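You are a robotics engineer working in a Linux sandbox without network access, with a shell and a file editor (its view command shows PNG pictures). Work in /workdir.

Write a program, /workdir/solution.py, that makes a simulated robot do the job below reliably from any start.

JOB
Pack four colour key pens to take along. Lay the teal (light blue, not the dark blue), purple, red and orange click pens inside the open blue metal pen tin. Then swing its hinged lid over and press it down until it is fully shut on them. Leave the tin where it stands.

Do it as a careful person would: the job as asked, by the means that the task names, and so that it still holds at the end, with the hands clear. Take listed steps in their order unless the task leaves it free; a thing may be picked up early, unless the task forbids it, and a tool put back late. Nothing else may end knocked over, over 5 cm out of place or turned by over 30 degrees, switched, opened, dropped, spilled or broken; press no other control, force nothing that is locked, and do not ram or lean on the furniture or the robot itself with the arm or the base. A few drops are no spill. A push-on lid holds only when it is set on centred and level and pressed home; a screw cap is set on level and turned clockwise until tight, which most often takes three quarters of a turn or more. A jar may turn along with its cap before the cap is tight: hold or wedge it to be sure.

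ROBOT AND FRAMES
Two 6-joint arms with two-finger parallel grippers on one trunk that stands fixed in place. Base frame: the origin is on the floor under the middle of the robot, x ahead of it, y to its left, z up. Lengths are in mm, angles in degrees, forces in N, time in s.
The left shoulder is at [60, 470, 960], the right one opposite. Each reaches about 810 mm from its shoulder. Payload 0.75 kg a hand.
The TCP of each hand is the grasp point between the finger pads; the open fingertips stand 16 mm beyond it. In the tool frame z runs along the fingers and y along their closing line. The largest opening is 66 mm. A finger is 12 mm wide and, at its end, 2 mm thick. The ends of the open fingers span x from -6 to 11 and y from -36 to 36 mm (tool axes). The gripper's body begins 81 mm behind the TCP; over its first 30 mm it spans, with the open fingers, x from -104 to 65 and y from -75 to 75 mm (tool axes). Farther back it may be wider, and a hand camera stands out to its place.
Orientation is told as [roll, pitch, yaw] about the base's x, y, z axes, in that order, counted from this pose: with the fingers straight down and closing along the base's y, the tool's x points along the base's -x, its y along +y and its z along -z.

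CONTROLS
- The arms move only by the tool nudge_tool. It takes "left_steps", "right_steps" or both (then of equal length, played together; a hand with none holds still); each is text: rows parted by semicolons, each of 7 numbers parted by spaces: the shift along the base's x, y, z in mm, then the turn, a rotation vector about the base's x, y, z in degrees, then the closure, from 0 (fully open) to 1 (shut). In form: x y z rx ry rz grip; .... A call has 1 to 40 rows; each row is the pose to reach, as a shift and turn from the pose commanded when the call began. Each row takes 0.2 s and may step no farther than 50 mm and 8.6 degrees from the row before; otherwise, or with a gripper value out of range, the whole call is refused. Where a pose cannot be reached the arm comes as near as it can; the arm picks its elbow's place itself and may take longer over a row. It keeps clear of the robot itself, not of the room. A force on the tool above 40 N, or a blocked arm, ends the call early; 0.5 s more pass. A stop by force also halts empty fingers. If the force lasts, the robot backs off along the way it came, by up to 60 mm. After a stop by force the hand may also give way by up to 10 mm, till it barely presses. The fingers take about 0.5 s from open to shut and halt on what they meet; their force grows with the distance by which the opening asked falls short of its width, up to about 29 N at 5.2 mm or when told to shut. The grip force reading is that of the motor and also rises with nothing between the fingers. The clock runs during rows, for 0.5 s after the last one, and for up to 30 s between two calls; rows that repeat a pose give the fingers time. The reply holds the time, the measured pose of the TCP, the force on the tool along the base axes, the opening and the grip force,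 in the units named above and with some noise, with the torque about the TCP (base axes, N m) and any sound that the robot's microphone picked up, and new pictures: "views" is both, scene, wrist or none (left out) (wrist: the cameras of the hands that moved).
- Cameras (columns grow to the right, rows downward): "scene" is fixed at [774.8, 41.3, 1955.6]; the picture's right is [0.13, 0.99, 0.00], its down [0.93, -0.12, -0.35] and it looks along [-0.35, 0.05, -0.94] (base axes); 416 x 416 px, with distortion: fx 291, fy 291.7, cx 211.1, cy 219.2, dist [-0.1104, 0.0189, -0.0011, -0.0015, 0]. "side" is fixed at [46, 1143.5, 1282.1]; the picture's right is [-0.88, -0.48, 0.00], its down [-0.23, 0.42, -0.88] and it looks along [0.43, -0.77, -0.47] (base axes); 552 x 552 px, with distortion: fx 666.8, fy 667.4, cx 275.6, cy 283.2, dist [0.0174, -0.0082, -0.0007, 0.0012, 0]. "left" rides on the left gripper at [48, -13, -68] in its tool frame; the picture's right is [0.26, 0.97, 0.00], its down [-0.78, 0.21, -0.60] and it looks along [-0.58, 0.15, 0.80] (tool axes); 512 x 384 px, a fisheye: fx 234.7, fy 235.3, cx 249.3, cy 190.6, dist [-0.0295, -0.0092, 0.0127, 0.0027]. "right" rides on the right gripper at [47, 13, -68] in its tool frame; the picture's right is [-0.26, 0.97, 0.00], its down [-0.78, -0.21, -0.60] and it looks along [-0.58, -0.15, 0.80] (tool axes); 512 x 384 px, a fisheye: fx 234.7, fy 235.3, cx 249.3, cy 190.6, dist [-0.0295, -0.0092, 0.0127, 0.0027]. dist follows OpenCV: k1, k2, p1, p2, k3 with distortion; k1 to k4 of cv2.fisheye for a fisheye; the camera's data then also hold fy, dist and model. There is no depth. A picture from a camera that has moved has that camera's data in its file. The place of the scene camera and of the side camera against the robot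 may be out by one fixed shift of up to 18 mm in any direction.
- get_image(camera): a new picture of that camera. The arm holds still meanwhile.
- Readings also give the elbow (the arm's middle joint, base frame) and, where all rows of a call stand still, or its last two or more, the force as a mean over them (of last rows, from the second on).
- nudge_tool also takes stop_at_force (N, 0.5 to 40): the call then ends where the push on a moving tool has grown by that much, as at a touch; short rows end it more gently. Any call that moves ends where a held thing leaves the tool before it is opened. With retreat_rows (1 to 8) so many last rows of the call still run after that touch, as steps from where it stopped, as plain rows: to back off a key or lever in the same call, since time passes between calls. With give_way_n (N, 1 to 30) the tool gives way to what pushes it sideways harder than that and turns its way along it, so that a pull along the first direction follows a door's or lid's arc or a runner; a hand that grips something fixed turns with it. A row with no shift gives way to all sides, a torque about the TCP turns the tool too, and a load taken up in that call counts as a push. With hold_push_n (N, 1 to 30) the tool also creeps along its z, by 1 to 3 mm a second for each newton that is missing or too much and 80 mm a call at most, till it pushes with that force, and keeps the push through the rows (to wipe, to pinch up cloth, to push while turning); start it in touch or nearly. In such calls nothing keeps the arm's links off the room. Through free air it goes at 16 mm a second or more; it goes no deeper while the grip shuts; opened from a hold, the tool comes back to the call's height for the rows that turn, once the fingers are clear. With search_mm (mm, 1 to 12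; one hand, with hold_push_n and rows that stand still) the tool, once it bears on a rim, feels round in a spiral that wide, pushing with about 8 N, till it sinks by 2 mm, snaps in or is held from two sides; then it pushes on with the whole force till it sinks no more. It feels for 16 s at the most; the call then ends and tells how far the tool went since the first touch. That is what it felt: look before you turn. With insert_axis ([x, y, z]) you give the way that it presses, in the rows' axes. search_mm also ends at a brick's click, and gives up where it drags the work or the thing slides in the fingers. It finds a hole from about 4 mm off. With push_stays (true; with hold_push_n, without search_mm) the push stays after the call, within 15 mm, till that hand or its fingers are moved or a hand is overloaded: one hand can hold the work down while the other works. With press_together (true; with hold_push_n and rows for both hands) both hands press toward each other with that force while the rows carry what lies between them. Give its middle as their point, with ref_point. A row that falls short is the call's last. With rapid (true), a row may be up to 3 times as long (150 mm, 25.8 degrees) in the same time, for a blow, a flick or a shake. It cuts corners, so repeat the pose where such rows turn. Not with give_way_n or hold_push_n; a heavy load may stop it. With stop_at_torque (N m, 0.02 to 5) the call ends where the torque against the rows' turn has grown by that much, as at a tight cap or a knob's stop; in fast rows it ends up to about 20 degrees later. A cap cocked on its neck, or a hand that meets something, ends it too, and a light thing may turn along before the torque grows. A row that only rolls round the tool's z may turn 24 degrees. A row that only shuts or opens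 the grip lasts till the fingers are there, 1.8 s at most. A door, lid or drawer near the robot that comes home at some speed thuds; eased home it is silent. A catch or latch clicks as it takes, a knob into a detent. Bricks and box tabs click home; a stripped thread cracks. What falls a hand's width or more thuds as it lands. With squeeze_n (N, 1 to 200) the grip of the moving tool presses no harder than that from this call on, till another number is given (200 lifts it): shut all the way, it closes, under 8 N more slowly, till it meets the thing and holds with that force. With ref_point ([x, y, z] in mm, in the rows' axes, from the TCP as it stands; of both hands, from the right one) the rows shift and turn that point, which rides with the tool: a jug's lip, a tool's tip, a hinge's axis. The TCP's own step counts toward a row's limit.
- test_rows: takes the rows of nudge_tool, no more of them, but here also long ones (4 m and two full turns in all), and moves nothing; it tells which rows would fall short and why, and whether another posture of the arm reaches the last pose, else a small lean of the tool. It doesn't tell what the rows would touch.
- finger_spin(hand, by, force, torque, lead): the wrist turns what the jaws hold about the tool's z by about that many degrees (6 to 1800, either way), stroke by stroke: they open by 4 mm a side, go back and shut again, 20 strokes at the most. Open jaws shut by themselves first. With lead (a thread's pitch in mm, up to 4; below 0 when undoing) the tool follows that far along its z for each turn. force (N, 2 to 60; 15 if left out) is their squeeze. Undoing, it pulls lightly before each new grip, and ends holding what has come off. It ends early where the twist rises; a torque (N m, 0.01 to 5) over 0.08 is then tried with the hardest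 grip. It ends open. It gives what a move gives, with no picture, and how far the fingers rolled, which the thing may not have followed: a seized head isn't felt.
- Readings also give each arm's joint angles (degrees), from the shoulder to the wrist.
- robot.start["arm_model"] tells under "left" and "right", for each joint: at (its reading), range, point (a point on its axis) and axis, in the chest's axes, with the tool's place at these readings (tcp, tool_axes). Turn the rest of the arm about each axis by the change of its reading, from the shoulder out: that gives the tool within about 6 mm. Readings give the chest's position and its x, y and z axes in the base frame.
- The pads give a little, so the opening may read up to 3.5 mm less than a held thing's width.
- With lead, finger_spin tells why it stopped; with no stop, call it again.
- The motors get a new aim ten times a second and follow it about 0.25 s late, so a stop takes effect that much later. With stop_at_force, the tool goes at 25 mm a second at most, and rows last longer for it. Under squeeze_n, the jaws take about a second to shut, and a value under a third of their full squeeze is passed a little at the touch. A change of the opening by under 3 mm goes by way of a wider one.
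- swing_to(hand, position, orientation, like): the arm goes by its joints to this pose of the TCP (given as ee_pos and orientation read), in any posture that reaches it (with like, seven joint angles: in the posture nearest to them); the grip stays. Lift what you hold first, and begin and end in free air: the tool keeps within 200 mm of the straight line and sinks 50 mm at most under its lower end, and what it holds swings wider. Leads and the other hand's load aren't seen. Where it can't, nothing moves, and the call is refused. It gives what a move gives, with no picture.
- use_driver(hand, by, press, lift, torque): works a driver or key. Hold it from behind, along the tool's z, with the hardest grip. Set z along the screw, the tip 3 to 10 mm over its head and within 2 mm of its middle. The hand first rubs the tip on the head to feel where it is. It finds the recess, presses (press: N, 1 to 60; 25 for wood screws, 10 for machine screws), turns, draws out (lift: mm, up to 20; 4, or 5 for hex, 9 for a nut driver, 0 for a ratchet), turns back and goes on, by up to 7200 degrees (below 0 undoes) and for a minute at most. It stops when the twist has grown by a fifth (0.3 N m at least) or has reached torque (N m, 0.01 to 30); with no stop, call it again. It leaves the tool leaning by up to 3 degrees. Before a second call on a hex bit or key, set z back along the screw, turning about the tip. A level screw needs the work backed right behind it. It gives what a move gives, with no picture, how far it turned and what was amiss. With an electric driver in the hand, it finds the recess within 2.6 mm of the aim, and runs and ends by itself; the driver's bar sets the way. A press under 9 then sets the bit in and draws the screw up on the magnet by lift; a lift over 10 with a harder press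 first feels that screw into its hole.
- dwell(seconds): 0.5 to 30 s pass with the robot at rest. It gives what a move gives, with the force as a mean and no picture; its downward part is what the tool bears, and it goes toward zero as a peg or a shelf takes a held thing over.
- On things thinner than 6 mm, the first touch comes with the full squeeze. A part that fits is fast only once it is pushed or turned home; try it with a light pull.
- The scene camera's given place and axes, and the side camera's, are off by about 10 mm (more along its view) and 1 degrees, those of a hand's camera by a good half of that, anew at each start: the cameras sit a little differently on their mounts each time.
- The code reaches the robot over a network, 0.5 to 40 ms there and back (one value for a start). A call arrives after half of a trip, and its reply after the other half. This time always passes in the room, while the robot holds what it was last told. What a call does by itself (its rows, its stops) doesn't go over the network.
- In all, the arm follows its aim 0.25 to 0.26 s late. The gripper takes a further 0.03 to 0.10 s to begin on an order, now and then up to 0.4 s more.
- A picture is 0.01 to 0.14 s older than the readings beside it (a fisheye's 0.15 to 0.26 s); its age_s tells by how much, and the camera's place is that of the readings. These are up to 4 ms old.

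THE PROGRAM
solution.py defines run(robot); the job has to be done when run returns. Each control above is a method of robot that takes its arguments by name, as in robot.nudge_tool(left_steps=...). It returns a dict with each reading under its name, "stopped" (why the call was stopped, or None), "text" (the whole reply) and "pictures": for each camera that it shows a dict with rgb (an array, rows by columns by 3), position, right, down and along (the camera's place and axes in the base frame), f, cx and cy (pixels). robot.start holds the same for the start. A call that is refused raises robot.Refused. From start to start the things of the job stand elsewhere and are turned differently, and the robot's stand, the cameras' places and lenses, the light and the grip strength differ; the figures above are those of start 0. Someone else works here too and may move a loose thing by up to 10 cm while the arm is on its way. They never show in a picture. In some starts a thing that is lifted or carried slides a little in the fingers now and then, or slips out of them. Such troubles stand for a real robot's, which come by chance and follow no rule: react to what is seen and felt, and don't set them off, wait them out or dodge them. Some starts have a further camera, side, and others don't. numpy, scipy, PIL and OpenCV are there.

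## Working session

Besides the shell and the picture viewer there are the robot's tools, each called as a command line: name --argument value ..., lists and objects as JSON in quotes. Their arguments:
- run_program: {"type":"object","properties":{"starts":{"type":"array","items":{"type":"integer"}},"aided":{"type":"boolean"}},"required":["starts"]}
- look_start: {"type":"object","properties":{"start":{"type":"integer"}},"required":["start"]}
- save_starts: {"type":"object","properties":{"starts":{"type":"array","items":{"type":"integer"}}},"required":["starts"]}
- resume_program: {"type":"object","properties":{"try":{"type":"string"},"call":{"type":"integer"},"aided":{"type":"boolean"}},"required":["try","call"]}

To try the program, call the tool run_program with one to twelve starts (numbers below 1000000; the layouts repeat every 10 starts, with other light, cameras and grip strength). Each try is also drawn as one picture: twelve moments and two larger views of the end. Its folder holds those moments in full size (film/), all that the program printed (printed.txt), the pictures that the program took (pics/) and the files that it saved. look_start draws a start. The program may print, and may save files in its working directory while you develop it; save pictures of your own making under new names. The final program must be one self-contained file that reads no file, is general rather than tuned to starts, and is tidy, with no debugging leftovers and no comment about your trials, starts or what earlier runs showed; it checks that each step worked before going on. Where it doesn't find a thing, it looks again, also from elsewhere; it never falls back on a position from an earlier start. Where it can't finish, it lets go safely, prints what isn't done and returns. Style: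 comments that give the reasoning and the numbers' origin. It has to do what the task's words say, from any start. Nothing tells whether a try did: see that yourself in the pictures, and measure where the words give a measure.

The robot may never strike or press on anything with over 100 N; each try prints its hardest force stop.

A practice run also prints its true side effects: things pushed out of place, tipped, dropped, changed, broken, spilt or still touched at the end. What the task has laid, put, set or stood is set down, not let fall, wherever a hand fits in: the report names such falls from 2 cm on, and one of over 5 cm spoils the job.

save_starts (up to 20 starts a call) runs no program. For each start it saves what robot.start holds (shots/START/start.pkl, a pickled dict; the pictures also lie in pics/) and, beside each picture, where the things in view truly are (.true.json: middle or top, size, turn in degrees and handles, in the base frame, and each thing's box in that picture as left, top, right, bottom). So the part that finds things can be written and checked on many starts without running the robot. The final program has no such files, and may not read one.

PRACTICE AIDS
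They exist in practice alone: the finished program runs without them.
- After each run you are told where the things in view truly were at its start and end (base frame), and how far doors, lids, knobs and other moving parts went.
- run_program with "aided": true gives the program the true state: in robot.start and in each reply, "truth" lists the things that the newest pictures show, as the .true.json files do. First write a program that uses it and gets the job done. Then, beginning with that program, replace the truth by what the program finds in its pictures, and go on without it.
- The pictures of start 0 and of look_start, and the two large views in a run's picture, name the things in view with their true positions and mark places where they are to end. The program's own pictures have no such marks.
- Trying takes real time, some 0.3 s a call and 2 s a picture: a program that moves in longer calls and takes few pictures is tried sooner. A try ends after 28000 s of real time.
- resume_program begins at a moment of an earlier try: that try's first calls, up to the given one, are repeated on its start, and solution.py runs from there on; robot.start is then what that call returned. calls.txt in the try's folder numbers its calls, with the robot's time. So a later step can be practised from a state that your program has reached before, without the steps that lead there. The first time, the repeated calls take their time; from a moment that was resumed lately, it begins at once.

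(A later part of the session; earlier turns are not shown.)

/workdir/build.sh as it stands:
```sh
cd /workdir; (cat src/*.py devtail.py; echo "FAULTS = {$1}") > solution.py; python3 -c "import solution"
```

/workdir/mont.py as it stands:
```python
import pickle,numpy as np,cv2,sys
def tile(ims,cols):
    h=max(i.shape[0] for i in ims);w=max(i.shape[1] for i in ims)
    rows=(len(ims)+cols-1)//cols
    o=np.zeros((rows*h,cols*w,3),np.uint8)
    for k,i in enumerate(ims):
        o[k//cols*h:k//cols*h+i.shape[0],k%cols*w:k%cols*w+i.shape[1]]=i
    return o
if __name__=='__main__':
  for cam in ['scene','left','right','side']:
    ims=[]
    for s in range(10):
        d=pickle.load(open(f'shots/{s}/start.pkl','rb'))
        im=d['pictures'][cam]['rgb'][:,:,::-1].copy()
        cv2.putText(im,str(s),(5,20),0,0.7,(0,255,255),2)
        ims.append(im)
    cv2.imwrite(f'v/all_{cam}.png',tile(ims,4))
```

```bash
cd /workdir && cat src/60*.py
```

```text
# ---------------------------------------------------------------- the job

# Poses for the first round of pictures: distance from the shoulder's axis, bearing from the tin
# (away from the robot's middle), height over the desk, outward tilt and spin. They cover what the
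# arm can reach and turn every joint, so that the calibration can tell the joints' offsets apart.
SURVEY = [(430, 0, 225, -10, 0), (430, 25, 225, -15, 0), (370, 45, 215, -15, 0), (470, 30, 175, 0, 70),
          (600, 15, 175, 20, 140), (600, 0, 165, 20, 60), (470, 15, 175, 0, -70), (520, -10, 185, -5, -20)]
LID_HOLDS = 75.0                            # under about this angle the lid falls to by its own weight
LID_UPRIGHT, LID_LEANS = 92.0, 103.0        # upright, and halfway from there to fully open
SURE = 0.6                                  # share of a pen's pattern; other things match up to about 0.5


class Job:
    def __init__(self, robot):
        self.robot, self.arm, self.side, self.tin = robot, None, 0, None
        self.pens = {}                      # colour: where that pen was last seen or laid
        self.packed = {}                    # colour: the two ends of a pen that lies in the tin, in its axes
        self.hold = self.way = None         # how the last pen was grasped, and the poses that led there
        self.exit = ()                      # poses that lead from here back to travel height

    # ------------------------------------------------------------ looking

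    def see(self):
        view = self.arm.look()
        hide_fingers(view, self.arm.calibration.mount())
        if self.arm.holding:
            view.usable *= 1 - view.covered(self.arm.pose.outward(self.hold.outline()))
        return view

    def look_at(self, point, yaw, height=TRAVEL):
        """A picture with the point 12 degrees ahead of the tool's axis, where the fingers hide nothing."""
        arm = self.arm
        if abs(wrap(yaw - yaw_of(point - arm.chain.shoulder))) > 140:
            yaw += 180
        pose = Pose([point[0], point[1], height], tool_axes(yaw, 6))
        for _ in range(3):
            pose = arm.within_reach(pose)
            eye, ray = (pose @ arm.calibration.mount()).p, pose.R @ turn([0, -12, 0])[:, 2]
            pose = pose.shifted((point - eye - ray * (point[2] - eye[2]) / ray[2]) * [1, 1, 0])
        if not arm.holding:
            arm.closure = 0.0
        arm.move(arm.within_reach(pose), rest=3)
        return self.see()

    def facing(self, yaw, point):
        """Of a line's two headings, the one that points away from the shoulder."""
        return yaw + 180 * (abs(wrap(yaw - yaw_of(point - self.arm.chain.shoulder))) > 90)

    def glimpse_tin(self, arms):
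        """The tin's place to some centimetres, from the first camera that shows it within reach."""
        pictures = self.robot.start["pictures"]
        for drawn_back, blueness in ((False, 1.3), (True, 1.3), (False, 1.12)):
            if drawn_back:
                # A hand may be hiding it; from higher up the hand cameras also see more.
                for arm in arms.values():
                    arm.move(arm.pose.shifted([-80, 0, 60]), rest=3)
                pictures = {name: self.robot.get_image(camera=name)["pictures"][name] for name in pictures}
            for name in sorted(pictures, key=("scene", "side", "left", "right").index):
                for middle in blue_patches(View(pictures[name]), blueness):
                    if middle[0] > 150 and np.linalg.norm((middle - arms[np.sign(middle[1])].chain.shoulder)[:2]) < 800:
                        return middle
        raise Trouble("no camera shows the tin")

    def calibrate(self, around):
        """Calibrate the arm on a round of pictures, and return them. Some 2000 patches of grain
        agree with a good result; with under a quarter of that, the round is made again further out."""
        arm = self.arm
        for further in (0, 12):
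            views = []
            for distance, bearing, height, tilt, spin in SURVEY:
                yaw = yaw_of(around - arm.chain.shoulder) + self.side * (bearing + further)
                place = arm.chain.shoulder * [1, 1, 0] + distance * heading(yaw) + (DESK + height) * UP
                arm.move(Pose(place, turn(yaw * UP) @ turn([0, -tilt, 0]) @ tool_axes(self.side * spin)), rest=3)
                views.append(arm.look())
            gains = white_balance(views, arm.calibration.given_mount)
            arm.gains *= gains
            for view in views:
                view.rgb *= gains
            agreeing = arm.calibration.fit(views, finger_corners(views, arm.calibration.given_mount))
            dbg("calibration", agreeing, "gains", 100 * gains)
            if agreeing > 500:
                return views
            arm.calibration.x[:] = 0
        raise Trouble("the pictures of the desk did not agree with each other")

    def survey(self):
        """Choose the arm on the tin's side, calibrate it, and find the tin and the pens."""
        arms = {1: Arm(self.robot, "left"), -1: Arm(self.robot, "right")}
        around = self.glimpse_tin(arms)
        self.side = np.sign(around[1])
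        self.arm = arms[self.side]
        views = self.calibrate(around)
        for view in views:
            hide_fingers(view, self.arm.calibration.mount())
        self.tin = find_tin(views, around)
        dbg("survey tin", self.tin.numbers, self.tin.agreement)
        for colour in COLOURS:
            seen = [pen for pen in (self.spot(view, colour) for view in views) if pen]
            if seen:
                self.pens[colour] = max(seen, key=lambda pen: pen.quality - 0.1 * pen.pixel)

    def spot(self, view, colour, z=ON_DESK):
        """The pen of this colour, if the picture surely shows it."""
        pens = find_pens(view, colour, self.tin, z)
        return pens[0] if pens and pens[0].quality > SURE else None

    def confirm(self, view, colour, expected, within=30):
        """The pen of this colour, if the picture shows it close to where it is expected."""
        pens = find_pens(view, colour, self.tin, expected.middle[2])
        if pens and np.linalg.norm(pens[0].middle - expected.middle) < within and pens[0].along @ expected.along > 0.8:
            return pens[0]
        return None

    def sight_tin(self, view):
        """Bring the tin's place and its lid's angle up to date; False if the picture does not show it.
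        The right outline agrees to about 0.97, one that is 2 cm off to about 0.6."""
        tin = refine_tin([view], self.tin, free_lid=True)
        if tin.agreement < 0.9:
            others = [find_tin([view], patch, (LID_OPEN, LID_UPRIGHT, 0)) for patch in blue_patches(view)[:2]]
            tin = max([tin] + others, key=lambda tin: tin.agreement)
        dbg("  tin", tin.numbers - self.tin.numbers, "%.2f" % tin.agreement)
        if tin.agreement > 0.7:
            self.tin = refine_tin([view], tin.with_lid(LID_OPEN)) if tin.lid > LID_OPEN - 4 else tin
        return tin.agreement > 0.7

    def look_at_tin(self):
        """A picture from right over the tin, which may have been moved. A held pen is turned askew,
        since it would otherwise hide a whole wall."""
        skew = 35 if self.arm.holding else 0
        for attempt in range(5):
            before = self.tin
            yaw = self.facing(before.yaw, before.frame.p)
            yaw += skew * np.sign(wrap(yaw_of(before.frame.p - self.arm.chain.shoulder) - yaw))
            view = self.look_at(before.frame.outward([0, 0, 15]), yaw, TRAVEL + (20 if attempt < 2 else 110))
            if not self.sight_tin(view):
                skew += 45
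            elif np.linalg.norm(self.tin.frame.p - before.frame.p) < 20 and abs(wrap(self.tin.yaw - before.yaw)) < 15:
                return view
        raise Trouble("the tin was not seen")

    def inspect(self):
        """Note which pens lie in the tin. One that ends close to a wall may rest on the rim, and one
        across an earlier one would keep the lid from shutting: these only count after a closer look.
        One that is hidden keeps the place where it was last seen."""
        view, earlier, seen = self.look_at_tin(), list(self.packed), {}
        for colour in COLOURS:
            pen = self.spot(view, colour, ON_FLOOR)
            if pen:
                # A packed pen has no room to turn round; if its grip is covered, a dark wall can pass for it.
                turned = colour in earlier and pen.along @ self.pens[colour].along < -0.8
                seen[colour] = self.pens[colour] = pen.reversed() if turned else pen
        for colour, pen in seen.items():
            crossing = any(pen.crosses(self.pens[other]) for other in earlier if other != colour)
            dbg("   ", colour, self.tin.frame.inward(pen.points(2))[:, :2].ravel(), "q %.2f" % pen.quality, "crossing" * crossing)
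            self.note(colour, pen, inside=self.tin.holds(pen.points(2), [-3, 0]) and not crossing)

    def note(self, colour, pen, inside):
        self.pens[colour] = pen
        self.packed.pop(colour, None)
        if inside:
            self.packed[colour] = self.tin.frame.inward(pen.points(2))

    def sightings(self, colour):
        """Where a pen was last seen, then what a search of the desk shows, the nearest places first."""
        foot = self.arm.chain.shoulder * [1, 1, 0] + DESK * UP
        places = [(foot + distance * heading(self.side * bearing), self.side * bearing + spin)
                  for distance, spin in ((360, 0), (600, 70)) for bearing in (-15, 15, 45, 70)]
        places.append((self.tin.frame.outward([0, 90, 0]), self.tin.yaw - 90))
        last = self.pens.get(colour)
        if last:
            yield last
            places.sort(key=lambda place: np.linalg.norm(place[0] - last.middle))
            places.insert(0, (last.middle, last.yaw + 90))
        for point, yaw in places:
            dbg("  searching", point)
            yield self.spot(self.look_at(point, yaw, TRAVEL + 80), colour)

    def locate(self, colour):
        """The pen as seen from right over it, and that picture; None if it is nowhere to be seen."""
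        for guess in self.sightings(colour):
            for _ in range(3):
                if guess:
                    view = self.look_at(guess.middle, self.facing(guess.yaw, guess.middle))
                    pen = self.confirm(view, colour, Pen(np.r_[guess.middle[:2], ON_DESK], guess.yaw))
                    if pen:
                        return pen, view
                    guess = self.spot(view, colour)
        return None, None

    def measure(self, colour, pen, view):
        """The pen with its height and pitch, to about 2 mm and 5 degrees, from two more pictures 70 mm to
        either side of the given one. An end on the rim lifts its middle by 8 mm; with less, it lies flat."""
        yaw = self.facing(pen.yaw, pen.middle)
        left, right = (self.look_at(pen.middle + offset * heading(yaw + 90), yaw) for offset in (70, -70))
        # The second round looks for the pattern at the scale that the first has found.
        for _ in range(2):
            seen = [(each.pose.p, self.confirm(each, colour, pen)) for each in (left, view, right)]
            seen = [sighting for sighting in seen if sighting[1]]
            if len(seen) > 1:
                pen = triangulate([seen[0], seen[-1]])
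            dbg("  measured", ["%.2f" % s[1].quality for s in seen], pen.middle, "%.1f %.1f" % (pen.yaw, pen.pitch))
        lying = ON_FLOOR if self.tin.holds(pen.middle) else ON_DESK
        return Pen(np.r_[pen.middle[:2], lying], pen.yaw) if pen.middle[2] < lying + 4.5 else pen

    # ------------------------------------------------------------ pens

    def come_near(self):
        _, near, over = self.way
        self.arm.move(over)
        self.exit = near, over
        self.arm.lower(near, (over.p - near.p) / (over.p[2] - near.p[2]), (35, 0))

    def withdraw(self):
        """Up to travel height: slowly at first, and by the planned way, since the lid may overhang."""
        for pose, step in zip(self.exit, (8, 20)):
            if pose.p[2] > self.arm.pose.p[2] + 8:
                self.arm.move(pose, step)
        self.exit = ()
        self.arm.rise()

    def pick(self, colour, pen, grasp):
        arm = self.arm
        self.way = grasp.way(arm, pen, self.tin)
        arm.closure = 1 - APPROACH_OPENING / FULL_OPENING
        self.come_near()
        seen = self.confirm(self.see(), colour, pen, within=12)
        if seen:
            dbg("  near", seen.middle - pen.middle, "%.1f q %.2f" % (wrap(seen.yaw - pen.yaw), seen.quality))
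        if not seen or abs(wrap(seen.yaw - pen.yaw)) > 8:
            raise Trouble("the pen was no longer where it had been seen")
        pen = Pen(seen.middle, seen.yaw, pen.pitch)
        self.way = grasp.way(arm, pen, self.tin)
        at, self.exit = self.way[0], self.way[1:]
        arm.closure = 1 - grasp.opening / FULL_OPENING
        arm.lower(at, grasp.direction(pen), (10,))
        # Aiming 1 mm too deep makes sure that the fingertips reach the desk, well past the pen's axis.
        # A rolled hand lands on one open finger and keeps its load, to sink on as the fingers shut.
        arm.touch_down(at.shifted(-grasp.direction(pen)), give=0.5 if abs(grasp.roll) < 6 else np.inf)
        arm.grip(0)
        dbg("  shut", arm.opening, at.R.T @ arm.miss(at)[:3])
        # A pen reads about 8.7 mm, or 12 with its clip. Near the tin, 2 mm more may be the wall.
        if not 4 < arm.opening < (9.8 if self.tin.holds(at.p, 20) else 14):
            arm.grip(max(grasp.opening, arm.opening + 4))
            raise Trouble("the fingers did not close on one pen")
        # The fingers centre the pen between them, so only their miss along it remains.
        self.hold = Hold(at.inward(pen.middle + (pen.along @ arm.miss(at)[:3]) * pen.along), grasp.flip, grasp.lean)
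        arm.holding = True
        self.withdraw()

    def bring_down(self, watchful):
        """Carry the held pen over its place in the tin and down to 12 mm above it; returns that place."""
        arm = self.arm
        self.look_at_tin()
        for _ in range(2):
            if LID_HOLDS < self.tin.lid < LID_OPEN:
                self.open_lid()
                self.look_at_tin()
        flip, lanes = plan_lanes(arm, self.hold, self.tin)
        lane = min(lanes, key=lambda lane: lane_cost(lane, self.packed))
        dbg("  lane", lane, lanes[lane], (min(lanes), max(lanes)), "room %.1f" % lane_cost(lane, self.packed))
        pose = self.hold.pose(self.tin, flip, lane, lanes[lane])
        arm.move(arm.within_reach(pose.shifted((TRAVEL - pose.p[2]) * UP)))
        arm.lower(pose, UP, (70, 42))
        if watchful and tin_has_moved(self.see(), self.tin):
            raise Trouble("the tin was no longer where it had been seen")
        arm.lower(pose, UP, (26, 12))
        return pose

    def lay(self, colour):
        arm = self.arm
        for attempt in range(3):
            try:
                pose = self.bring_down(watchful=attempt == 0)
                break
            except Trouble as trouble:
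                if not arm.holding or attempt == 2:
                    raise
                print(f"{colour} pen: {trouble}; coming in again")
                arm.rise()
        # Where it comes to rest on other pens, more pressing would squeeze them out sideways.
        if not arm.touch_down(pose.shifted(5 * UP), give=2.5):
            arm.touch_down(pose, give=2.5)
        dbg("  down", self.tin.frame.R.T @ arm.miss(pose)[:3])
        arm.grip(RELEASE_OPENING)
        self.pens[colour] = self.hold.pen(pose)
        arm.move(pose.shifted(35 * UP), step=5)
        arm.rise()

    def pack_pen(self, colour, attempt):
        """One attempt at a pen. It ends early if the pen turns out to lie in the tin as it should."""
        pen, view = self.locate(colour)
        if pen is None:
            if colour in self.pens and self.tin.holds(self.pens[colour].points(2), 4):
                print(f"{colour} pen: it was last in the tin and is nowhere else, so it is taken as hidden there")
                return self.note(colour, self.pens[colour], inside=True)
            if self.tin.lid < LID_LEANS:
                raise Trouble("the pen was not found")
            self.raise_lid()
            return self.pack_pen(colour, attempt)
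        if tin_has_moved(view, self.tin):
            self.look_at_tin()
        # At the tin, or after a mishap, it may lie on something.
        if attempt > 0 or any(self.tin.holds(point, 5) for point in pen.points()):
            pen = self.measure(colour, pen, view)
        # If it keeps ending on top of the others, it stays there: the tin is just deep enough for two.
        flat = pen.middle[2] <= ON_FLOOR
        self.note(colour, pen, inside=self.tin.holds(pen.points(2), 4 if flat else -2) and (flat or attempt > 2))
        if colour in self.packed:
            return None
        grasp, cost = plan_grasp(self.arm, pen, self.tin, view)
        dbg(colour, pen.middle, "q %.2f" % pen.quality, grasp and list(vars(grasp).values()), "cost %.1f" % cost)
        # A cost of 9 means about 7 mm of room, little more than the hand's and the lid's errors together.
        if cost > 9 and self.tin.lid > LID_LEANS:
            if plan_grasp(self.arm, pen, self.tin.with_lid(LID_UPRIGHT), view)[1] < cost - 3:
                self.raise_lid()
                return self.pack_pen(colour, attempt)
        if grasp is None:
            raise Trouble("no grasp reaches the pen")
        self.pick(colour, pen, grasp)
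        return self.lay(colour)

    def missing(self):
        return [colour for colour in COLOURS if colour not in self.packed]

    def pack(self):
        """The pens in their listed order. One that has failed three times waits for the others."""
        attempts = dict.fromkeys(COLOURS, 0)
        self.inspect()
        while self.missing():
            if self.tin.lid < LID_HOLDS:
                raise Trouble("the lid has fallen to")
            colour = min(self.missing(), key=lambda colour: attempts[colour] // 3)
            if attempts[colour] > 6:
                raise Trouble("all attempts were in vain")
            try:
                self.pack_pen(colour, attempts[colour])
            except Trouble as trouble:
                print(f"{colour} pen: {trouble}")
                self.let_go()
            if colour not in self.packed:
                attempts[colour] += 1
                self.inspect()

    def let_go(self):
        """Back to travel height with empty fingers. A pen that is still held goes back to where it lay."""
        self.withdraw()
        if self.arm.holding:
            self.come_near()
            self.arm.lower(self.way[0], UP, (10, 1))
            self.arm.grip(RELEASE_OPENING)
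            self.withdraw()

    # ------------------------------------------------------------ the lid

    def lid_pose(self, angle, gap=0.0):
        """The fingertips' narrow sides so far off the lid's outer face, 62 mm from the hinge."""
        tin = self.tin
        yaw = self.facing(tin.yaw - 90, tin.frame.p)
        backward = heading(yaw) @ tin.frame.R[:, 1]
        # The fingers widen upward, so behind the open lid they lean away from it.
        R = tool_axes(yaw, backward * np.interp(angle, [60, 110], [0, 15]))
        point = tin.frame.outward(HINGE + turn([-angle, 0, 0]) @ [0, -62, LID_HIGH[2] + gap + 5.5 * np.sin(np.radians(angle))])
        return self.arm.within_reach(Pose(point - R @ PAD, R))

    def swing_lid(self, to):
        """Push the lid over from behind. The fingers stand apart, so that the tin does not turn."""
        arm, begin = self.arm, max(self.tin.lid, to)
        start = self.lid_pose(begin, 24)
        arm.closure = 1 - 36 / FULL_OPENING
        arm.move(arm.within_reach(start.shifted((TRAVEL - start.p[2]) * UP)))
        arm.lower(start, UP, (25, 0))
        for angle in np.linspace(begin, to, int((begin - to) / 18) + 2):
            arm.move(self.lid_pose(angle), step=5)
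        self.tin = self.tin.with_lid(to if to > LID_HOLDS else 0)

    def raise_lid(self):
        """Stand the lid upright, to get at what lies under its overhang."""
        self.swing_lid(LID_UPRIGHT)
        self.arm.move(self.lid_pose(LID_UPRIGHT, 15), step=5)
        self.arm.rise()
        self.look_at_tin()
        if not LID_HOLDS < self.tin.lid < LID_LEANS:
            raise Trouble("the lid did not stay upright")

    def open_lid(self):
        """Push the lid back to its stop with the side of a finger, 75 mm over the desk."""
        arm, tin = self.arm, self.tin
        flip = 180 * (self.facing(tin.yaw, tin.frame.p) != tin.yaw)
        start, end = (self.hold.pose(tin, flip, y, 21).shifted(66 * UP) for y in (8, 57))
        arm.move(arm.within_reach(start.shifted((TRAVEL - start.p[2]) * UP)))
        arm.lower(start, UP, (25, 0))
        arm.move(arm.within_reach(end), step=4)
        arm.move(start, step=10)
        arm.rise()
        self.tin = tin.with_lid(LID_OPEN)

    def press_lid(self):
        """Press ever harder, by about 2 N for each mm, until the catch clicks. If the fingers then
        still stand higher than a shut lid, one more step follows."""
        arm, shut = self.arm, self.lid_pose(0)
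        arm.lower(shut, UP, (18, 10))
        # Pressing bends the soft arm outward, so the command draws in as it sinks.
        inward = -heading(yaw_of(shut.p - arm.chain.shoulder))
        for depth in (1, 4, 8, 14, 20):
            caught = arm.clicked
            arm.move(shut.shifted(depth * (0.4 * inward - UP)), step=3, rest=2)
            dbg("  press", depth, self.tin.frame.R.T @ arm.miss(shut)[:3], arm.clicked)
            if caught or (arm.clicked and arm.miss(shut)[2] > -2.5):
                break
        arm.move(shut.shifted(30 * UP), step=8)

    def close(self):
        for _ in range(3):
            self.arm.clicked = False
            try:
                self.swing_lid(25)
                self.press_lid()
            except Trouble as trouble:
                print(f"lid: {trouble}")
            self.arm.rise()
            self.look_at_tin()
            # The outline gives the lid's angle to some degrees only, so the click has to tell the rest.
            if self.arm.clicked and self.tin.lid < 15:
                return
        raise Trouble("the lid's catch was not heard to take")


def run(robot):
    job = Job(robot)
    try:
        job.survey()
        job.pack()
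        job.close()
        print("The four pens lie in the tin, and its lid is shut.")
    except (Trouble, np.linalg.LinAlgError) as trouble:
        print(f"Stopped: {trouble}. Not done:", ", ".join([f"the {colour} pen" for colour in job.missing()] + ["the lid"]))
        try:
            if job.arm:
                job.let_go()
        except Trouble as trouble:
            print(f"The hand could not be brought clear: {trouble}")
```

```bash
cd /workdir && cat devtail.py
```

```text
# ==== development wrapper ====
import pickle as _pk, time as _tm, traceback as _tb
class _Log:
    def __init__(s, robot):
        s._r = robot; s.start = robot.start; s.Refused = robot.Refused; s.log = [("start", {}, robot.start)]
    def __getattr__(s, n):
        f = getattr(s._r, n)
        def g(**k):
            r = f(**k); s.log.append((n, k, r))
            if r.get("stopped"): print("   [stop]", len(s.log) - 1, r["stopped"][:90])
            for line in r.get("text", "").split("\n"):
                if "sound" in line or "heard" in line: dbg("   [sound]", len(s.log) - 1, line)
            return r
        return g
_run = run
def run(robot):
    L = _Log(robot); t = _tm.time()
    globals()["_L"] = L
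    try: _run(L)
    finally:
        _pk.dump(L.log, open("log.pkl", "wb"))
        print("real %.0f s cpu %.0f s calls %d" % (_tm.time() - t, _tm.process_time(), len(L.log)))
_Job = Job
class Job(_Job):
    def __init__(s, robot):
        _Job.__init__(s, robot); globals()["_J"] = s
_run2 = run
def run(robot):
    try: _run2(robot)
    finally:
        if "_J" in globals() and _J.arm: _pk.dump(_J.arm.calibration.x, open("cal.pkl", "wb"))
np.set_printoptions(precision=1, suppress=True, linewidth=200)
def dbg(*a):
    with open("dbg.txt", "a") as f: _print("[%d]" % (len(_L.log) - 1), *a, file=f)
_print = print
def print(*a): dbg("PRINT", *a); _print(*a)
import os as _os
dbg0 = _os.getcwd()
_Job2 = Job
class Job(_Job2):
    """fault injection"""
    count = 0; done = ()
    def _drop(s):
        dbg("FAULT drop")
        s.robot.nudge_tool(**{s.arm.hand + "_steps": "0 0 0 0 0 0 0.7;0 0 0 0 0 0 0.7;0 0 0 0 0 0 0.7"}, views="none")
    def _fault(s):
        return FAULTS.pop(s.count, None) if FAULTS.get(s.count) else None
    def pick(s, colour, pen, grasp):
        s.count += 1
        f = FAULTS.get(s.count)
        if f == "moved":
            dbg("FAULT moved"); pen = Pen(pen.middle + 40 * heading(pen.yaw + 90), pen.yaw + 20)
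        _Job2.pick(s, colour, pen, grasp)
        if f == "desk": s._drop()
        if isinstance(f, tuple):
            dbg("FAULT put", f); x, y, yaw, z = f; arm = s.arm
            R = tool_axes(s.facing(s.tin.yaw + yaw, s.tin.frame.p), s.hold.lean)
            pose = arm.within_reach(Pose(s.tin.frame.outward([x, y, z]) - R @ s.hold.middle, R))
            arm.move(arm.within_reach(pose.shifted((TRAVEL - pose.p[2]) * UP))); arm.lower(pose, UP, (50, 25, 10, 0))
            arm.grip(13); arm.move(pose.shifted(30 * UP), step=6); arm.rise()
            raise Trouble("FAULT put")
        if isinstance(f, (int, float)):
            dbg("FAULT slide", f); s.hold.middle = s.hold.middle + f * tool_axes(0, s.hold.lean)[0]
        if f == "cross":
            dbg("FAULT cross"); _pose = s.hold.pose
            def pose(tin, flip, lane, roll):
                return _pose(tin, flip + 0.0, lane, roll) if not s.crossing else (lambda p, R: Pose(p.p, R @ p.R))(_pose(tin, flip, 4, 9), turn(17 * UP))
            s.hold.pose = pose; s.crossing = False
    def look_at_tin(s):
        v = _Job2.look_at_tin(s)
        f = FAULTS.get(s.count)
        if s.arm.holding and s.count not in s.done:
            s.done += (s.count,)
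            if f == "tin": s._drop()
            if f == "tinmoved":
                dbg("FAULT tin moved"); s.tin = Tin(*(s.tin.numbers + np.r_[-30 * s.tin.frame.R[:2, 1], 0, 0]))
            if f == "cross": s.crossing = True
        return v
    def locate(s, colour):
        if FAULTS.get(s.count + 1) == "lost" and colour in s.pens:
            dbg("FAULT lost"); s.pens.pop(colour)
        return _Job2.locate(s, colour)
```

```bash
cd /workdir && sh build.sh "1:(0,-25,50,33), 3:(10,-46,0,22), 5:(-20,-15,-25,33)" && tail -1 solution.py
```

```text
FAULTS = {1:(0,-25,50,33), 3:(10,-46,0,22), 5:(-20,-15,-25,33)}
```

run_program --starts '[241,243,248,245]' --aided true

```text
start 241: the program ran to its end; ended at 402 s after 237 calls; force stops 0; side effects: none; picture: runs/027_start241/film.png
truly, at the start (base frame, mm): teal click pen middle [695.0, -461.0, 765.0], turned -62.0 degrees; pen tin top [506.0, -575.0, 764.0], turned 144.0 degrees; purple click pen middle [439.0, -823.0, 765.0], turned -167.0 degrees; orange click pen middle [362.0, -612.0, 765.0], turned 2.0 degrees; red click pen middle [578.0, -400.0, 765.0], turned 67.0 degrees; pen tin lid middle [472.0, -620.0, 821.0], turned to 115.0 degrees (shut 0.0, open 115.0); orange pen clip middle [317.0, -613.0, 772.0], turned to -0.0 degrees (shut 0.0, open 9.0); pen tin middle [506.0, -575.0, 772.0], turned 144.0 degrees; red pen clip middle [561.0, -441.0, 772.0], turned to -0.0 degrees (shut 0.0, open 9.0)
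truly, at the end (base frame, mm): teal click pen middle [523.0, -596.0, 769.0], turned -26.0 degrees; pen tin top [504.0, -578.0, 764.0], turned 143.0 degrees; purple click pen middle [485.0, -596.0, 769.0], turned 146.0 degrees; orange click pen middle [513.0, -568.0, 769.0], turned -31.0 degrees; red click pen middle [525.0, -557.0, 769.0], turned -36.0 degrees; pen tin lid middle [505.0, -577.0, 786.0], turned to -0.0 degrees (shut 0.0, open 115.0); pen tin middle [504.0, -578.0, 772.0], turned 143.0 degrees; orange pen clip middle [478.0, -539.0, 766.0], turned to -0.0 degrees (shut 0.0, open 9.0); blue pen clip middle [579.0, -701.0, 769.0], turned to -0.0 degrees (shut 0.0, open 9.0); lime green pen clip middle [576.0, -700.0, 765.0], turned to -0.0 degrees (shut 0.0, open 9.0); lime green click pen middle [545.0, -733.0, 765.0], turned -124.0 degrees; blue click pen middle [557.0, -741.0, 765.0], turned -127.0 degrees; green pen clip middle [702.0, -689.0, 769.0], turned to -0.0 degrees (shut 0.0, open 9.0); brown click pen middle [719.0, -719.0, 765.0], turned -43.0 degrees; green click pen middle [740.0, -713.0, 765.0], turned -41.0 degrees; coaster middle [841.0, -544.0, 763.0], turned -135.0 degrees
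truly, parts that move: pen tin lid turns from 0 (shut) to 115 (open) degrees: 115 at the start, -0 to 115 on the way, -0 at the end; orange pen clip turns from 0 (shut) to 9 (open) degrees: -0 at the start, -0 to -0 on the way, -0 at the end; red pen clip turns from 0 (shut) to 9 (open) degrees: -0 at the start, -0 to -0 on the way, -0 at the end; blue pen clip turns from 0 (shut) to 9 (open) degrees: -0 at the start, -0 to -0 on the way, -0 at the end; purple pen clip turns from 0 (shut) to 9 (open) degrees: -0 at the start, -0 to -0 on the way, -0 at the end; green pen clip turns from 0 (shut) to 9 (open) degrees: -0 at the start, -0 to -0 on the way, -0 at the end; teal pen clip turns from 0 (shut) to 9 (open) degrees: -0 at the start, -0 to -0 on the way, -0 at the end; orange pen button slides from 0 (shut) to 8 (open) mm: -0 at the start, -0 to -0 on the way, -0 at the end
teal pen: FAULT put
teal pen: the pen was no longer where it had been seen
teal pen: the pen was no longer where it had been seen
red pen: FAULT put
The four pens lie in the tin, and its lid is shut.
real 782 s cpu 54 s calls 238

start 243: the program ran to its end; ended at 448 s after 250 calls; force stops 0; side effects: none; picture: runs/027_start243/film.png
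truly, at the start (base frame, mm): teal click pen middle [300.0, 931.0, 765.0], turned 138.0 degrees; pen tin top [476.0, 540.0, 764.0], turned 46.0 degrees; purple click pen middle [701.0, 587.0, 765.0], turned 54.0 degrees; orange click pen middle [619.0, 416.0, 765.0], turned 11.0 degrees; red click pen middle [435.0, 815.0, 765.0], turned -10.0 degrees; pen tin lid middle [436.0, 580.0, 821.0], turned to 115.0 degrees (shut 0.0, open 115.0); pen tin middle [476.0, 540.0, 772.0], turned 46.0 degrees; orange pen clip middle [575.0, 407.0, 772.0], turned to -0.0 degrees (shut 0.0, open 9.0)
truly, at the end (base frame, mm): teal click pen middle [445.0, 567.0, 769.0], turned -134.0 degrees; pen tin top [467.0, 551.0, 764.0], turned 49.0 degrees; purple click pen middle [442.0, 547.0, 769.0], turned -134.0 degrees; orange click pen middle [470.0, 552.0, 769.0], turned 49.0 degrees; red click pen middle [489.0, 535.0, 769.0], turned 46.0 degrees; pen tin lid middle [468.0, 550.0, 786.0], turned to -0.0 degrees (shut 0.0, open 115.0); orange pen clip middle [441.0, 518.0, 777.0], turned to -0.0 degrees (shut 0.0, open 9.0); purple pen clip middle [478.0, 574.0, 766.0], turned to -0.0 degrees (shut 0.0, open 9.0); pen tin middle [467.0, 551.0, 772.0], turned 49.0 degrees; red pen clip middle [464.0, 497.0, 769.0], turned to -0.0 degrees (shut 0.0, open 9.0); lime green click pen middle [592.0, 686.0, 765.0], turned -34.0 degrees; blue pen clip middle [560.0, 721.0, 769.0], turned to -0.0 degrees (shut 0.0, open 9.0); blue click pen middle [599.0, 699.0, 765.0], turned -37.0 degrees; green pen clip middle [547.0, 844.0, 769.0], turned to -0.0 degrees (shut 0.0, open 9.0); brown click pen middle [578.0, 860.0, 765.0], turned 47.0 degrees; green click pen middle [571.0, 881.0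, 765.0], turned 49.0 degrees
truly, parts that move: pen tin lid turns from 0 (shut) to 115 (open) degrees: 115 at the start, -0 to 115 on the way, -0 at the end; orange pen clip turns from 0 (shut) to 9 (open) degrees: -0 at the start, -0 to -0 on the way, -0 at the end; purple pen clip turns from 0 (shut) to 9 (open) degrees: -0 at the start, -0 to -0 on the way, -0 at the end; red pen clip turns from 0 (shut) to 9 (open) degrees: -0 at the start, -0 to -0 on the way, -0 at the end; green pen clip turns from 0 (shut) to 9 (open) degrees: -0 at the start, -0 to -0 on the way, -0 at the end; right table drawer slides from 0 (shut) to 300 (open) mm: 0 at the start, 0 to 0 on the way, 0 at the end; teal pen clip turns from 0 (shut) to 9 (open) degrees: -0 at the start, -0 to -0 on the way, -0 at the end; purple pen button slides from 0 (shut) to 8 (open) mm: -0 at the start, -0 to -0 on the way, -0 at the end
teal pen: FAULT put
purple pen: FAULT put
purple pen: the fingers did not close on one pen
purple pen: FAULT put
The four pens lie in the tin, and its lid is shut.
real 843 s cpu 72 s calls 251

start 248: the program ran to its end; ended at 410 s after 236 calls; force stops 0; side effects: none; picture: runs/027_start248/film.png
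truly, at the start (base frame, mm): teal click pen middle [395.0, 751.0, 765.0], turned 126.0 degrees; pen tin top [462.0, 544.0, 764.0], turned -139.0 degrees; purple click pen middle [695.0, 463.0, 765.0], turned -31.0 degrees; orange click pen middle [681.0, 364.0, 765.0], turned 104.0 degrees; red click pen middle [289.0, 717.0, 765.0], turned 120.0 degrees; pen tin lid middle [499.0, 502.0, 821.0], turned to 115.0 degrees (shut 0.0, open 115.0); pen tin middle [462.0, 544.0, 772.0], turned -139.0 degrees; red pen clip middle [311.0, 678.0, 772.0], turned to -0.0 degrees (shut 0.0, open 9.0); teal pen clip middle [422.0, 715.0, 772.0], turned to -0.0 degrees (shut 0.0, open 9.0); purple pen clip middle [657.0, 486.0, 772.0], turned to -0.0 degrees (shut 0.0, open 9.0); blue pen clip middle [560.0, 720.0, 769.0], turned to -0.0 degrees (shut 0.0, open 9.0); lime green click pen middle [592.0, 686.0, 765.0], turned -34.0 degrees
truly, at the end (base frame, mm): teal click pen middle [487.0, 522.0, 769.0], turned 44.0 degrees; pen tin top [469.0, 538.0, 764.0], turned -136.0 degrees; purple click pen middle [481.0, 531.0, 769.0], turned 44.0 degrees; orange click pen middle [473.0, 540.0, 769.0], turned 41.0 degrees; red click pen middle [474.0, 565.0, 769.0], turned 40.0 degrees; pen tin lid middle [468.0, 539.0, 786.0], turned to -0.0 degrees (shut 0.0, open 115.0); orange pen clip middle [439.0, 511.0, 777.0], turned to -0.0 degrees (shut 0.0, open 9.0); pen tin middle [469.0, 538.0, 772.0], turned -136.0 degrees; purple pen clip middle [453.0, 496.0, 774.0], turned to -0.0 degrees (shut 0.0, open 9.0); orange pen button middle [425.0, 498.0, 769.0], slid to -0.0 (shut 0.0, open 8.0); lime green click pen middle [592.0, 686.0, 765.0], turned -34.0 degrees; blue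 pen clip middle [560.0, 720.0, 769.0], turned to -0.0 degrees (shut 0.0, open 9.0); blue click pen middle [599.0, 698.0, 765.0], turned -37.0 degrees; green pen clip middle [547.0, 843.0, 769.0], turned to -0.0 degrees (shut 0.0, open 9.0); brown click pen middle [578.0, 860.0, 765.0], turned 47.0 degrees; green click pen middle [572.0, 881.0, 765.0], turned 49.0 degrees
truly, parts that move: pen tin lid turns from 0 (shut) to 115 (open) degrees: 115 at the start, -0 to 115 on the way, -0 at the end; red pen clip turns from 0 (shut) to 9 (open) degrees: -0 at the start, -0 to -0 on the way, -0 at the end; teal pen clip turns from 0 (shut) to 9 (open) degrees: -0 at the start, -0 to -0 on the way, -0 at the end; purple pen clip turns from 0 (shut) to 9 (open) degrees: -0 at the start, -0 to -0 on the way, -0 at the end; blue pen clip turns from 0 (shut) to 9 (open) degrees: -0 at the start, -0 to -0 on the way, -0 at the end; green pen clip turns from 0 (shut) to 9 (open) degrees: -0 at the start, -0 to -0 on the way, -0 at the end; orange pen clip turns from 0 (shut) to 9 (open) degrees: -0 at the start, -0 to -0 on the way, -0 at the end; red pen button slides from 0 (shut) to 8 (open) mm: -0 at the start, -0 to -0 on the way, -0 at the end
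teal pen: FAULT put
purple pen: FAULT put
red pen: FAULT put
The four pens lie in the tin, and its lid is shut.
real 788 s cpu 62 s calls 237

start 245: the program ran to its end; ended at 436 s after 250 calls; force stops 0; side effects: none; picture: runs/027_start245/film.png
truly, at the start (base frame, mm): teal click pen middle [483.0, 588.0, 765.0], turned 38.0 degrees; pen tin top [526.0, 457.0, 764.0], turned -131.0 degrees; purple click pen middle [718.0, 481.0, 765.0], turned -155.0 degrees; orange click pen middle [617.0, 368.0, 765.0], turned 153.0 degrees; red click pen middle [490.0, 735.0, 765.0], turned -142.0 degrees; pen tin lid middle [569.0, 420.0, 821.0], turned to 115.0 degrees (shut 0.0, open 115.0); pen tin middle [526.0, 457.0, 772.0], turned -131.0 degrees; teal pen clip middle [447.0, 561.0, 772.0], turned to -0.0 degrees (shut 0.0, open 9.0); orange pen clip middle [657.0, 348.0, 772.0], turned to -0.0 degrees (shut 0.0, open 9.0); orange pen button middle [675.0, 339.0, 765.0], slid to -0.0 (shut 0.0, open 8.0)
truly, at the end (base frame, mm): teal click pen middle [541.0, 433.0, 769.0], turned 48.0 degrees; pen tin top [536.0, 450.0, 764.0], turned -131.0 degrees; purple click pen middle [522.0, 451.0, 769.0], turned -129.0 degrees; orange click pen middle [515.0, 467.0, 769.0], turned 50.0 degrees; red click pen middle [544.0, 454.0, 769.0], turned -134.0 degrees; pen tin lid middle [535.0, 451.0, 786.0], turned to -0.0 degrees (shut 0.0, open 115.0); red pen clip middle [579.0, 482.0, 774.0], turned to -0.0 degrees (shut 0.0, open 9.0); pen tin middle [536.0, 450.0, 772.0], turned -131.0 degrees; purple pen clip middle [556.0, 481.0, 766.0], turned to -0.0 degrees (shut 0.0, open 9.0); purple pen button middle [563.0, 500.0, 769.0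], slid to -0.0 (shut 0.0, open 8.0); orange pen clip middle [480.0, 437.0, 769.0], turned to -0.0 degrees (shut 0.0, open 9.0); orange pen button middle [474.0, 418.0, 769.0], slid to -0.0 (shut 0.0, open 8.0); lime green click pen middle [662.0, 616.0, 765.0], turned -34.0 degrees; blue pen clip middle [630.0, 650.0, 769.0], turned to -0.0 degrees (shut 0.0, open 9.0); blue click pen middle [670.0, 628.0, 765.0], turned -37.0 degrees; green pen clip middle [618.0, 773.0, 769.0], turned to -0.0 degrees (shut 0.0, open 9.0)
truly, parts that move: pen tin lid turns from 0 (shut) to 115 (open) degrees: 115 at the start, -0 to 115 on the way, -0 at the end; teal pen clip turns from 0 (shut) to 9 (open) degrees: -0 at the start, -0 to -0 on the way, -0 at the end; orange pen clip turns from 0 (shut) to 9 (open) degrees: -0 at the start, -0 to -0 on the way, -0 at the end; orange pen button slides from 0 (shut) to 8 (open) mm: -0 at the start, -0 to -0 on the way, -0 at the end; blue pen clip turns from 0 (shut) to 9 (open) degrees: -0 at the start, -0 to -0 on the way, -0 at the end; purple pen clip turns from 0 (shut) to 9 (open) degrees: -0 at the start, -0 to -0 on the way, -0 at the end; purple pen button slides from 0 (shut) to 8 (open) mm: -0 at the start, -0 to -0 on the way, -0 at the end; red pen clip turns from 0 (shut) to 9 (open) degrees: -0 at the start, -0 to -0 on the way, -0 at the end
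teal pen: FAULT put
purple pen: FAULT put
red pen: FAULT put
The four pens lie in the tin, and its lid is shut.
real 838 s cpu 59 s calls 251
```

```bash
cd /workdir && sed -n 1,60p runs/027_start241/dbg.txt; grep -n -i "cost\|upright" runs/027_start245/dbg.txt
```

```text
[24] calibration 2327 gains [102.4 100.   98. ]
[24] survey tin [ 498.  -584.9  142.6  115. ] 0.97247547
[27]   tin [0.  0.  0.2 0. ] 0.97
[27]     teal [ -13.9 -233.1 -145.5 -172.1] q 0.68 
[27]     red [  29.2 -110.2   61.  -251.6] q 0.80 
[27]     orange [157.1 157.9  36.5  77.4] q 0.68 
[30]   desk within 0.0
[30] teal [ 688.6 -472.6  765. ] q 0.99 [3, 0, -14, 12, 30.0, 0.0] cost 1.3
[35]   near [ 1.6 -1.4  0. ] -0.8 q 0.92
[38]   shut 8.7 [ 0.1 -1.1  0.3]
[40] FAULT put (0, -25, 50, 33)
[48] PRINT teal pen: FAULT put
[51]   tin [0.  0.  0.2 0. ] 0.97
[51]     teal [ 47.   29.9 -50.4 -77.5] q 0.86 
[51]     red [  29.1 -109.6   60.1 -251.2] q 0.75 
[54]   desk within 5.7851562
[60]   measured ['0.83', '0.82', '0.78'] [ 510.4 -567.1  787.8] 11.7 5.8
[60]   measured ['0.99', '0.99', '0.93'] [ 508.9 -567.5  787.7] 12.1 6.6
[60] teal [ 508.9 -567.5  787.7] q 1.00 [-27, 180, -14, 4, 30.0, 0.0] cost 4.5
[66] PRINT teal pen: the pen was no longer where it had been seen
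[71]   tin [ 0.   0.2 -0.2  0. ] 0.97
[71]     teal [ 45.8  28.8 -50.9 -79.2] q 0.88 
[71]     red [  29.4 -109.6   60.4 -251.3] q 0.76 
[71]     orange [159.1 158.6  37.6  79.5] q 0.67 
[74]   desk within 13.9375
[80]   measured ['0.83', '0.82', '0.86'] [ 511.4 -567.   788.3] 11.5 5.3
[80]   measured ['1.00', '0.99', '0.93'] [ 508.3 -567.6  788.1] 12.0 6.7
[80] teal [ 508.3 -567.6  788.1] q 1.00 [-27, 180, -14, 8, 30.0, 0.0] cost 4.3
[86] PRINT teal pen: the pen was no longer where it had been seen
[91]   tin [0. 0. 0. 0.] 0.97
[91]     teal [ 46.3  29.5 -50.6 -78.3] q 0.87 
[91]     red [  29.6 -109.5   60.5 -251.2] q 0.79 
[91]     orange [163.3 161.7  41.8  82.5] q 0.66 
[94]   desk within 0.0
[94] purple [ 430.6 -831.3  765. ] q 1.00 [3, 180, 0, 0, 30.0, 0.0] cost 0.0
[99]   near [1.7 0.5 0. ] -0.1 q 0.98
[103]   shut 8.6 [1.2 1.5 0.4]
[108]   tin [ 0.5 -0.2  0.2  0. ] 0.94
[108]   lane 18 24 (-16, 18) room -1.8
[113]   desk within 0.0
[118]   down [ 1.3 -2.7 -1. ]
[124]   tin [-0.1 -0.2 -0.4  0. ] 0.97
[124]     teal [-56.9 -21.9  81.4  21.6] q 0.96 
[124]     purple [-73.5  27.3  71.4  21.3] q 0.99 
[124]     red [  29.6 -110.3   61.2 -251.9] q 0.77 
[124]     orange [156.7 156.8  34.9  78.2] q 0.68 
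[127]   desk within 0.0
[127] red [ 572. -413.  765.] q 0.99 [3, 0, 0, 0, 30.0, 0.0] cost 0.0
[132]   near [ 0.3  1.6 -0. ] -0.3 q 0.98
[136]   shut 8.6 [ 1.4 -1.6  0. ]
[138] FAULT put (-20, -15, -25, 33)
[146] PRINT red pen: FAULT put
[149]   tin [ 0.4  0.  -0.2 -0.4] 0.97
[149]     teal [-57.2 -20.1  81.6  21.9] q 0.61 
[149]     purple [-73.2  27.3  71.7  21.7] q 0.99 
[149]     red [ 48.4 -13.3 -93.1  18.7] q 0.97 crossing
[149]     orange [160.4 161.4  40.1  80.4] q 0.62 
[152]   desk within 333.2461
[158]   measured ['0.91', '0.92', '0.91'] [ 513.7 -599.9  776.2] -49.6 -6.9
[158]   measured ['1.00', '1.00', '0.98'] [ 513.1 -599.1  776.3] -49.6 -7.0
7:[30] teal [465.  600.2 765. ] q 0.95 [3, 0, 0, 0, 30.0, 0.0] cost 0.0
18:[60] teal [485.9 495.8 790. ] q 1.00 [33, 0, 0, 0, 30.0, 0.0] cost 0.8
29:[91] purple [711.5 502.1 765. ] q 0.98 [-37, 180, -21, -24, 30.0, 0.0] cost 12.8
32:[105] purple [711.3 501.9 765. ] q 0.99 [3, 180, -21, -4, 30.0, 0.0] cost 1.9
44:[136] purple [475.6 487.5 765. ] q 1.00 [-47, 180, 7, -28, 14.0, 0.0] cost 63.2
56:[176] red [473.1 751.1 765. ] q 0.98 [3, 180, 0, 0, 30.0, 0.0] cost 0.0
67:[200] orange [612.6 382.7 765. ] q 0.96 [-7, 0, 0, 0, 30.0, 0.6] cost 1.8
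```

View /workdir/runs/027_start241/film.png

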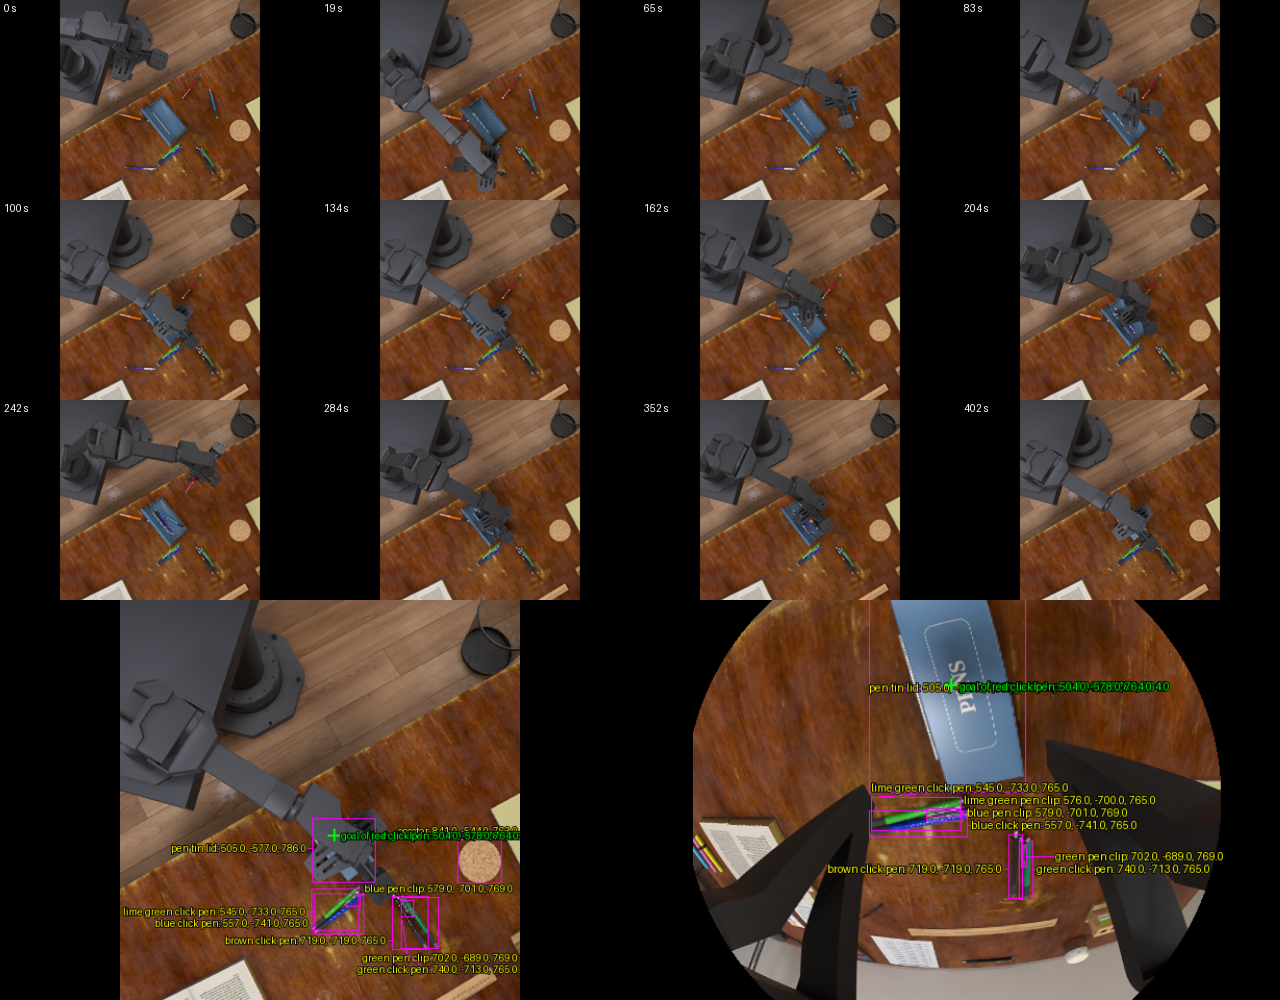

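```bash
cd /workdir && cat dev.py | head -60; ls runs/027_start241/pics | head -50
```

```text
import glob,pickle,sys,time,os
exec(''.join(open(f).read() for f in sorted(glob.glob('/workdir/src/*.py'))))
from mont import tile
np.set_printoptions(precision=1,suppress=True,linewidth=200)
def readpose(r,h):
    R=Rotation.from_euler('xyz',r[h+'_orientation'],degrees=True).as_matrix()@TOOL_DOWN
    return Pose(r[h+'_ee_pos'],R)@Pose(TIP,np.eye(3))
def load(d):
    log=pickle.load(open(d+'/log.pkl','rb'));s=log[0][2]
    h='left' if any('left_steps' in l[1] for l in log) else 'right'
    ch=Chain(s,h);gm=readpose(s,h).inverse()@camera_pose(s['pictures'][h])
    views=[];last=s
    for k,(n,a,r) in enumerate(log[1:],1):
        if h+'_ee_pos' in r: last=r
        if h in r.get('pictures',{}):
            p=r['pictures'][h]
            q=ch.solve(camera_pose(p)@gm.inverse(),np.array(last[h+'_joint angles'])[ch.used])
            v=View(p,q,last[h+'_gripper_width']);v.k=k;v.truth=r.get('truth');views.append(v)
    return log,h,ch,gm,views
def u8(a,g=1.0): return (255*np.clip(a/255.,0,1)**g).astype(np.uint8)[...,::-1].copy()
def load4(s):
    log,h,ch,gm,views=load(f'runs/004_start{s}')
    cal=Calibration(ch,gm);cal.x=pickle.load(open('cal004.pkl','rb'))[s]
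    for v in views: v.pose=cal.camera(v.q)
    return log,h,cal,views
def gauge(s): return Pose(*pickle.load(open('gauge004.pkl','rb'))[s])
def pics(d,sel,g=.7,cols=3,scale=1):
    log=pickle.load(open(d+'/log.pkl','rb'))
    P=[(k,l[2]['pictures']) for k,l in enumerate(log) if k and l[2].get('pictures')]
    ims=[]
    for i in sel:
        k,p=P[i];im=u8(np.array(list(p.values())[0]['rgb'],float),g)
        if scale!=1: im=cv2.resize(im,None,fx=scale,fy=scale,interpolation=cv2.INTER_AREA)
        cv2.putText(im,'%d (call %d)'%(i,k),(5,20),0,0.6,(0,255,255),2);ims.append(im)
    cv2.imwrite('/workdir/v/a.png',tile(ims,cols));return len(P)
def loadrun(d):
    log,h,ch,gm,views=load(d)
    cal=Calibration(ch,gm)
    if os.path.exists(d+'/cal.pkl'): cal.x=pickle.load(open(d+'/cal.pkl','rb'))
    else:
        cal.fit(views[:8],finger_corners(views[:8],gm));pickle.dump(cal.x,open(d+'/cal.pkl','wb'))
    for v in views: v.pose=cal.camera(v.q);hide_fingers(v,cal.mount())
    return log,h,cal,views
def draw_tin(v,tin,im,S=1):
    def line(P,c):
        P=np.concatenate([np.linspace(a,b,12) for a,b in zip(P,P[1:])])
        cv2.polylines(im,[np.round(((v.pixels(P)+.5)*S-.5)*16).astype(np.int32)],False,c,1,cv2.LINE_AA,4)
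    body,lid=tin.solids();n=len(body)//2
    line(np.r_[body[n:],body[n:n+1]],(0,255,255))
    for a,b in [(0,1),(2,3),(4,5),(6,7),(0,2),(1,3),(4,6),(5,7),(0,4),(1,5),(2,6),(3,7)]: line(lid[[a,b]],(0,255,0))
    return line
dbg=print
def mkview(e):
    v=View.__new__(View);v.rgb=e['rgb'].astype(np.float32)*e['gain'];v.usable=e['usable'].astype(np.float32)
    v.lens=Lens.__new__(Lens);v.lens.f,v.lens.c,v.lens.k=e['lens'];v.lens.fisheye=True;v.pose=Pose(*e['pose']);v.opening=e['opening'];return v
000_left.json
000_left.png
000_right.json
000_right.png
000_scene.json
000_scene.png
000_side.json
000_side.png
003_right.json
003_right.png
007_right.json
007_right.png
010_right.json
010_right.png
014_right.json
014_right.png
017_right.json
017_right.png
022_right.json
022_right.png
026_right.json
026_right.png
029_right.json
029_right.png
033_right.json
033_right.png
037_right.json
037_right.png
043_right.json
043_right.png
064_right.json
064_right.png
067_right.json
067_right.png
071_right.json
071_right.png
074_right.json
074_right.png
082_right.json
082_right.png
088_right.json
088_right.png
091_right.json
091_right.png
095_right.json
095_right.png
098_right.json
098_right.png
105_right.json
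105_right.png
```

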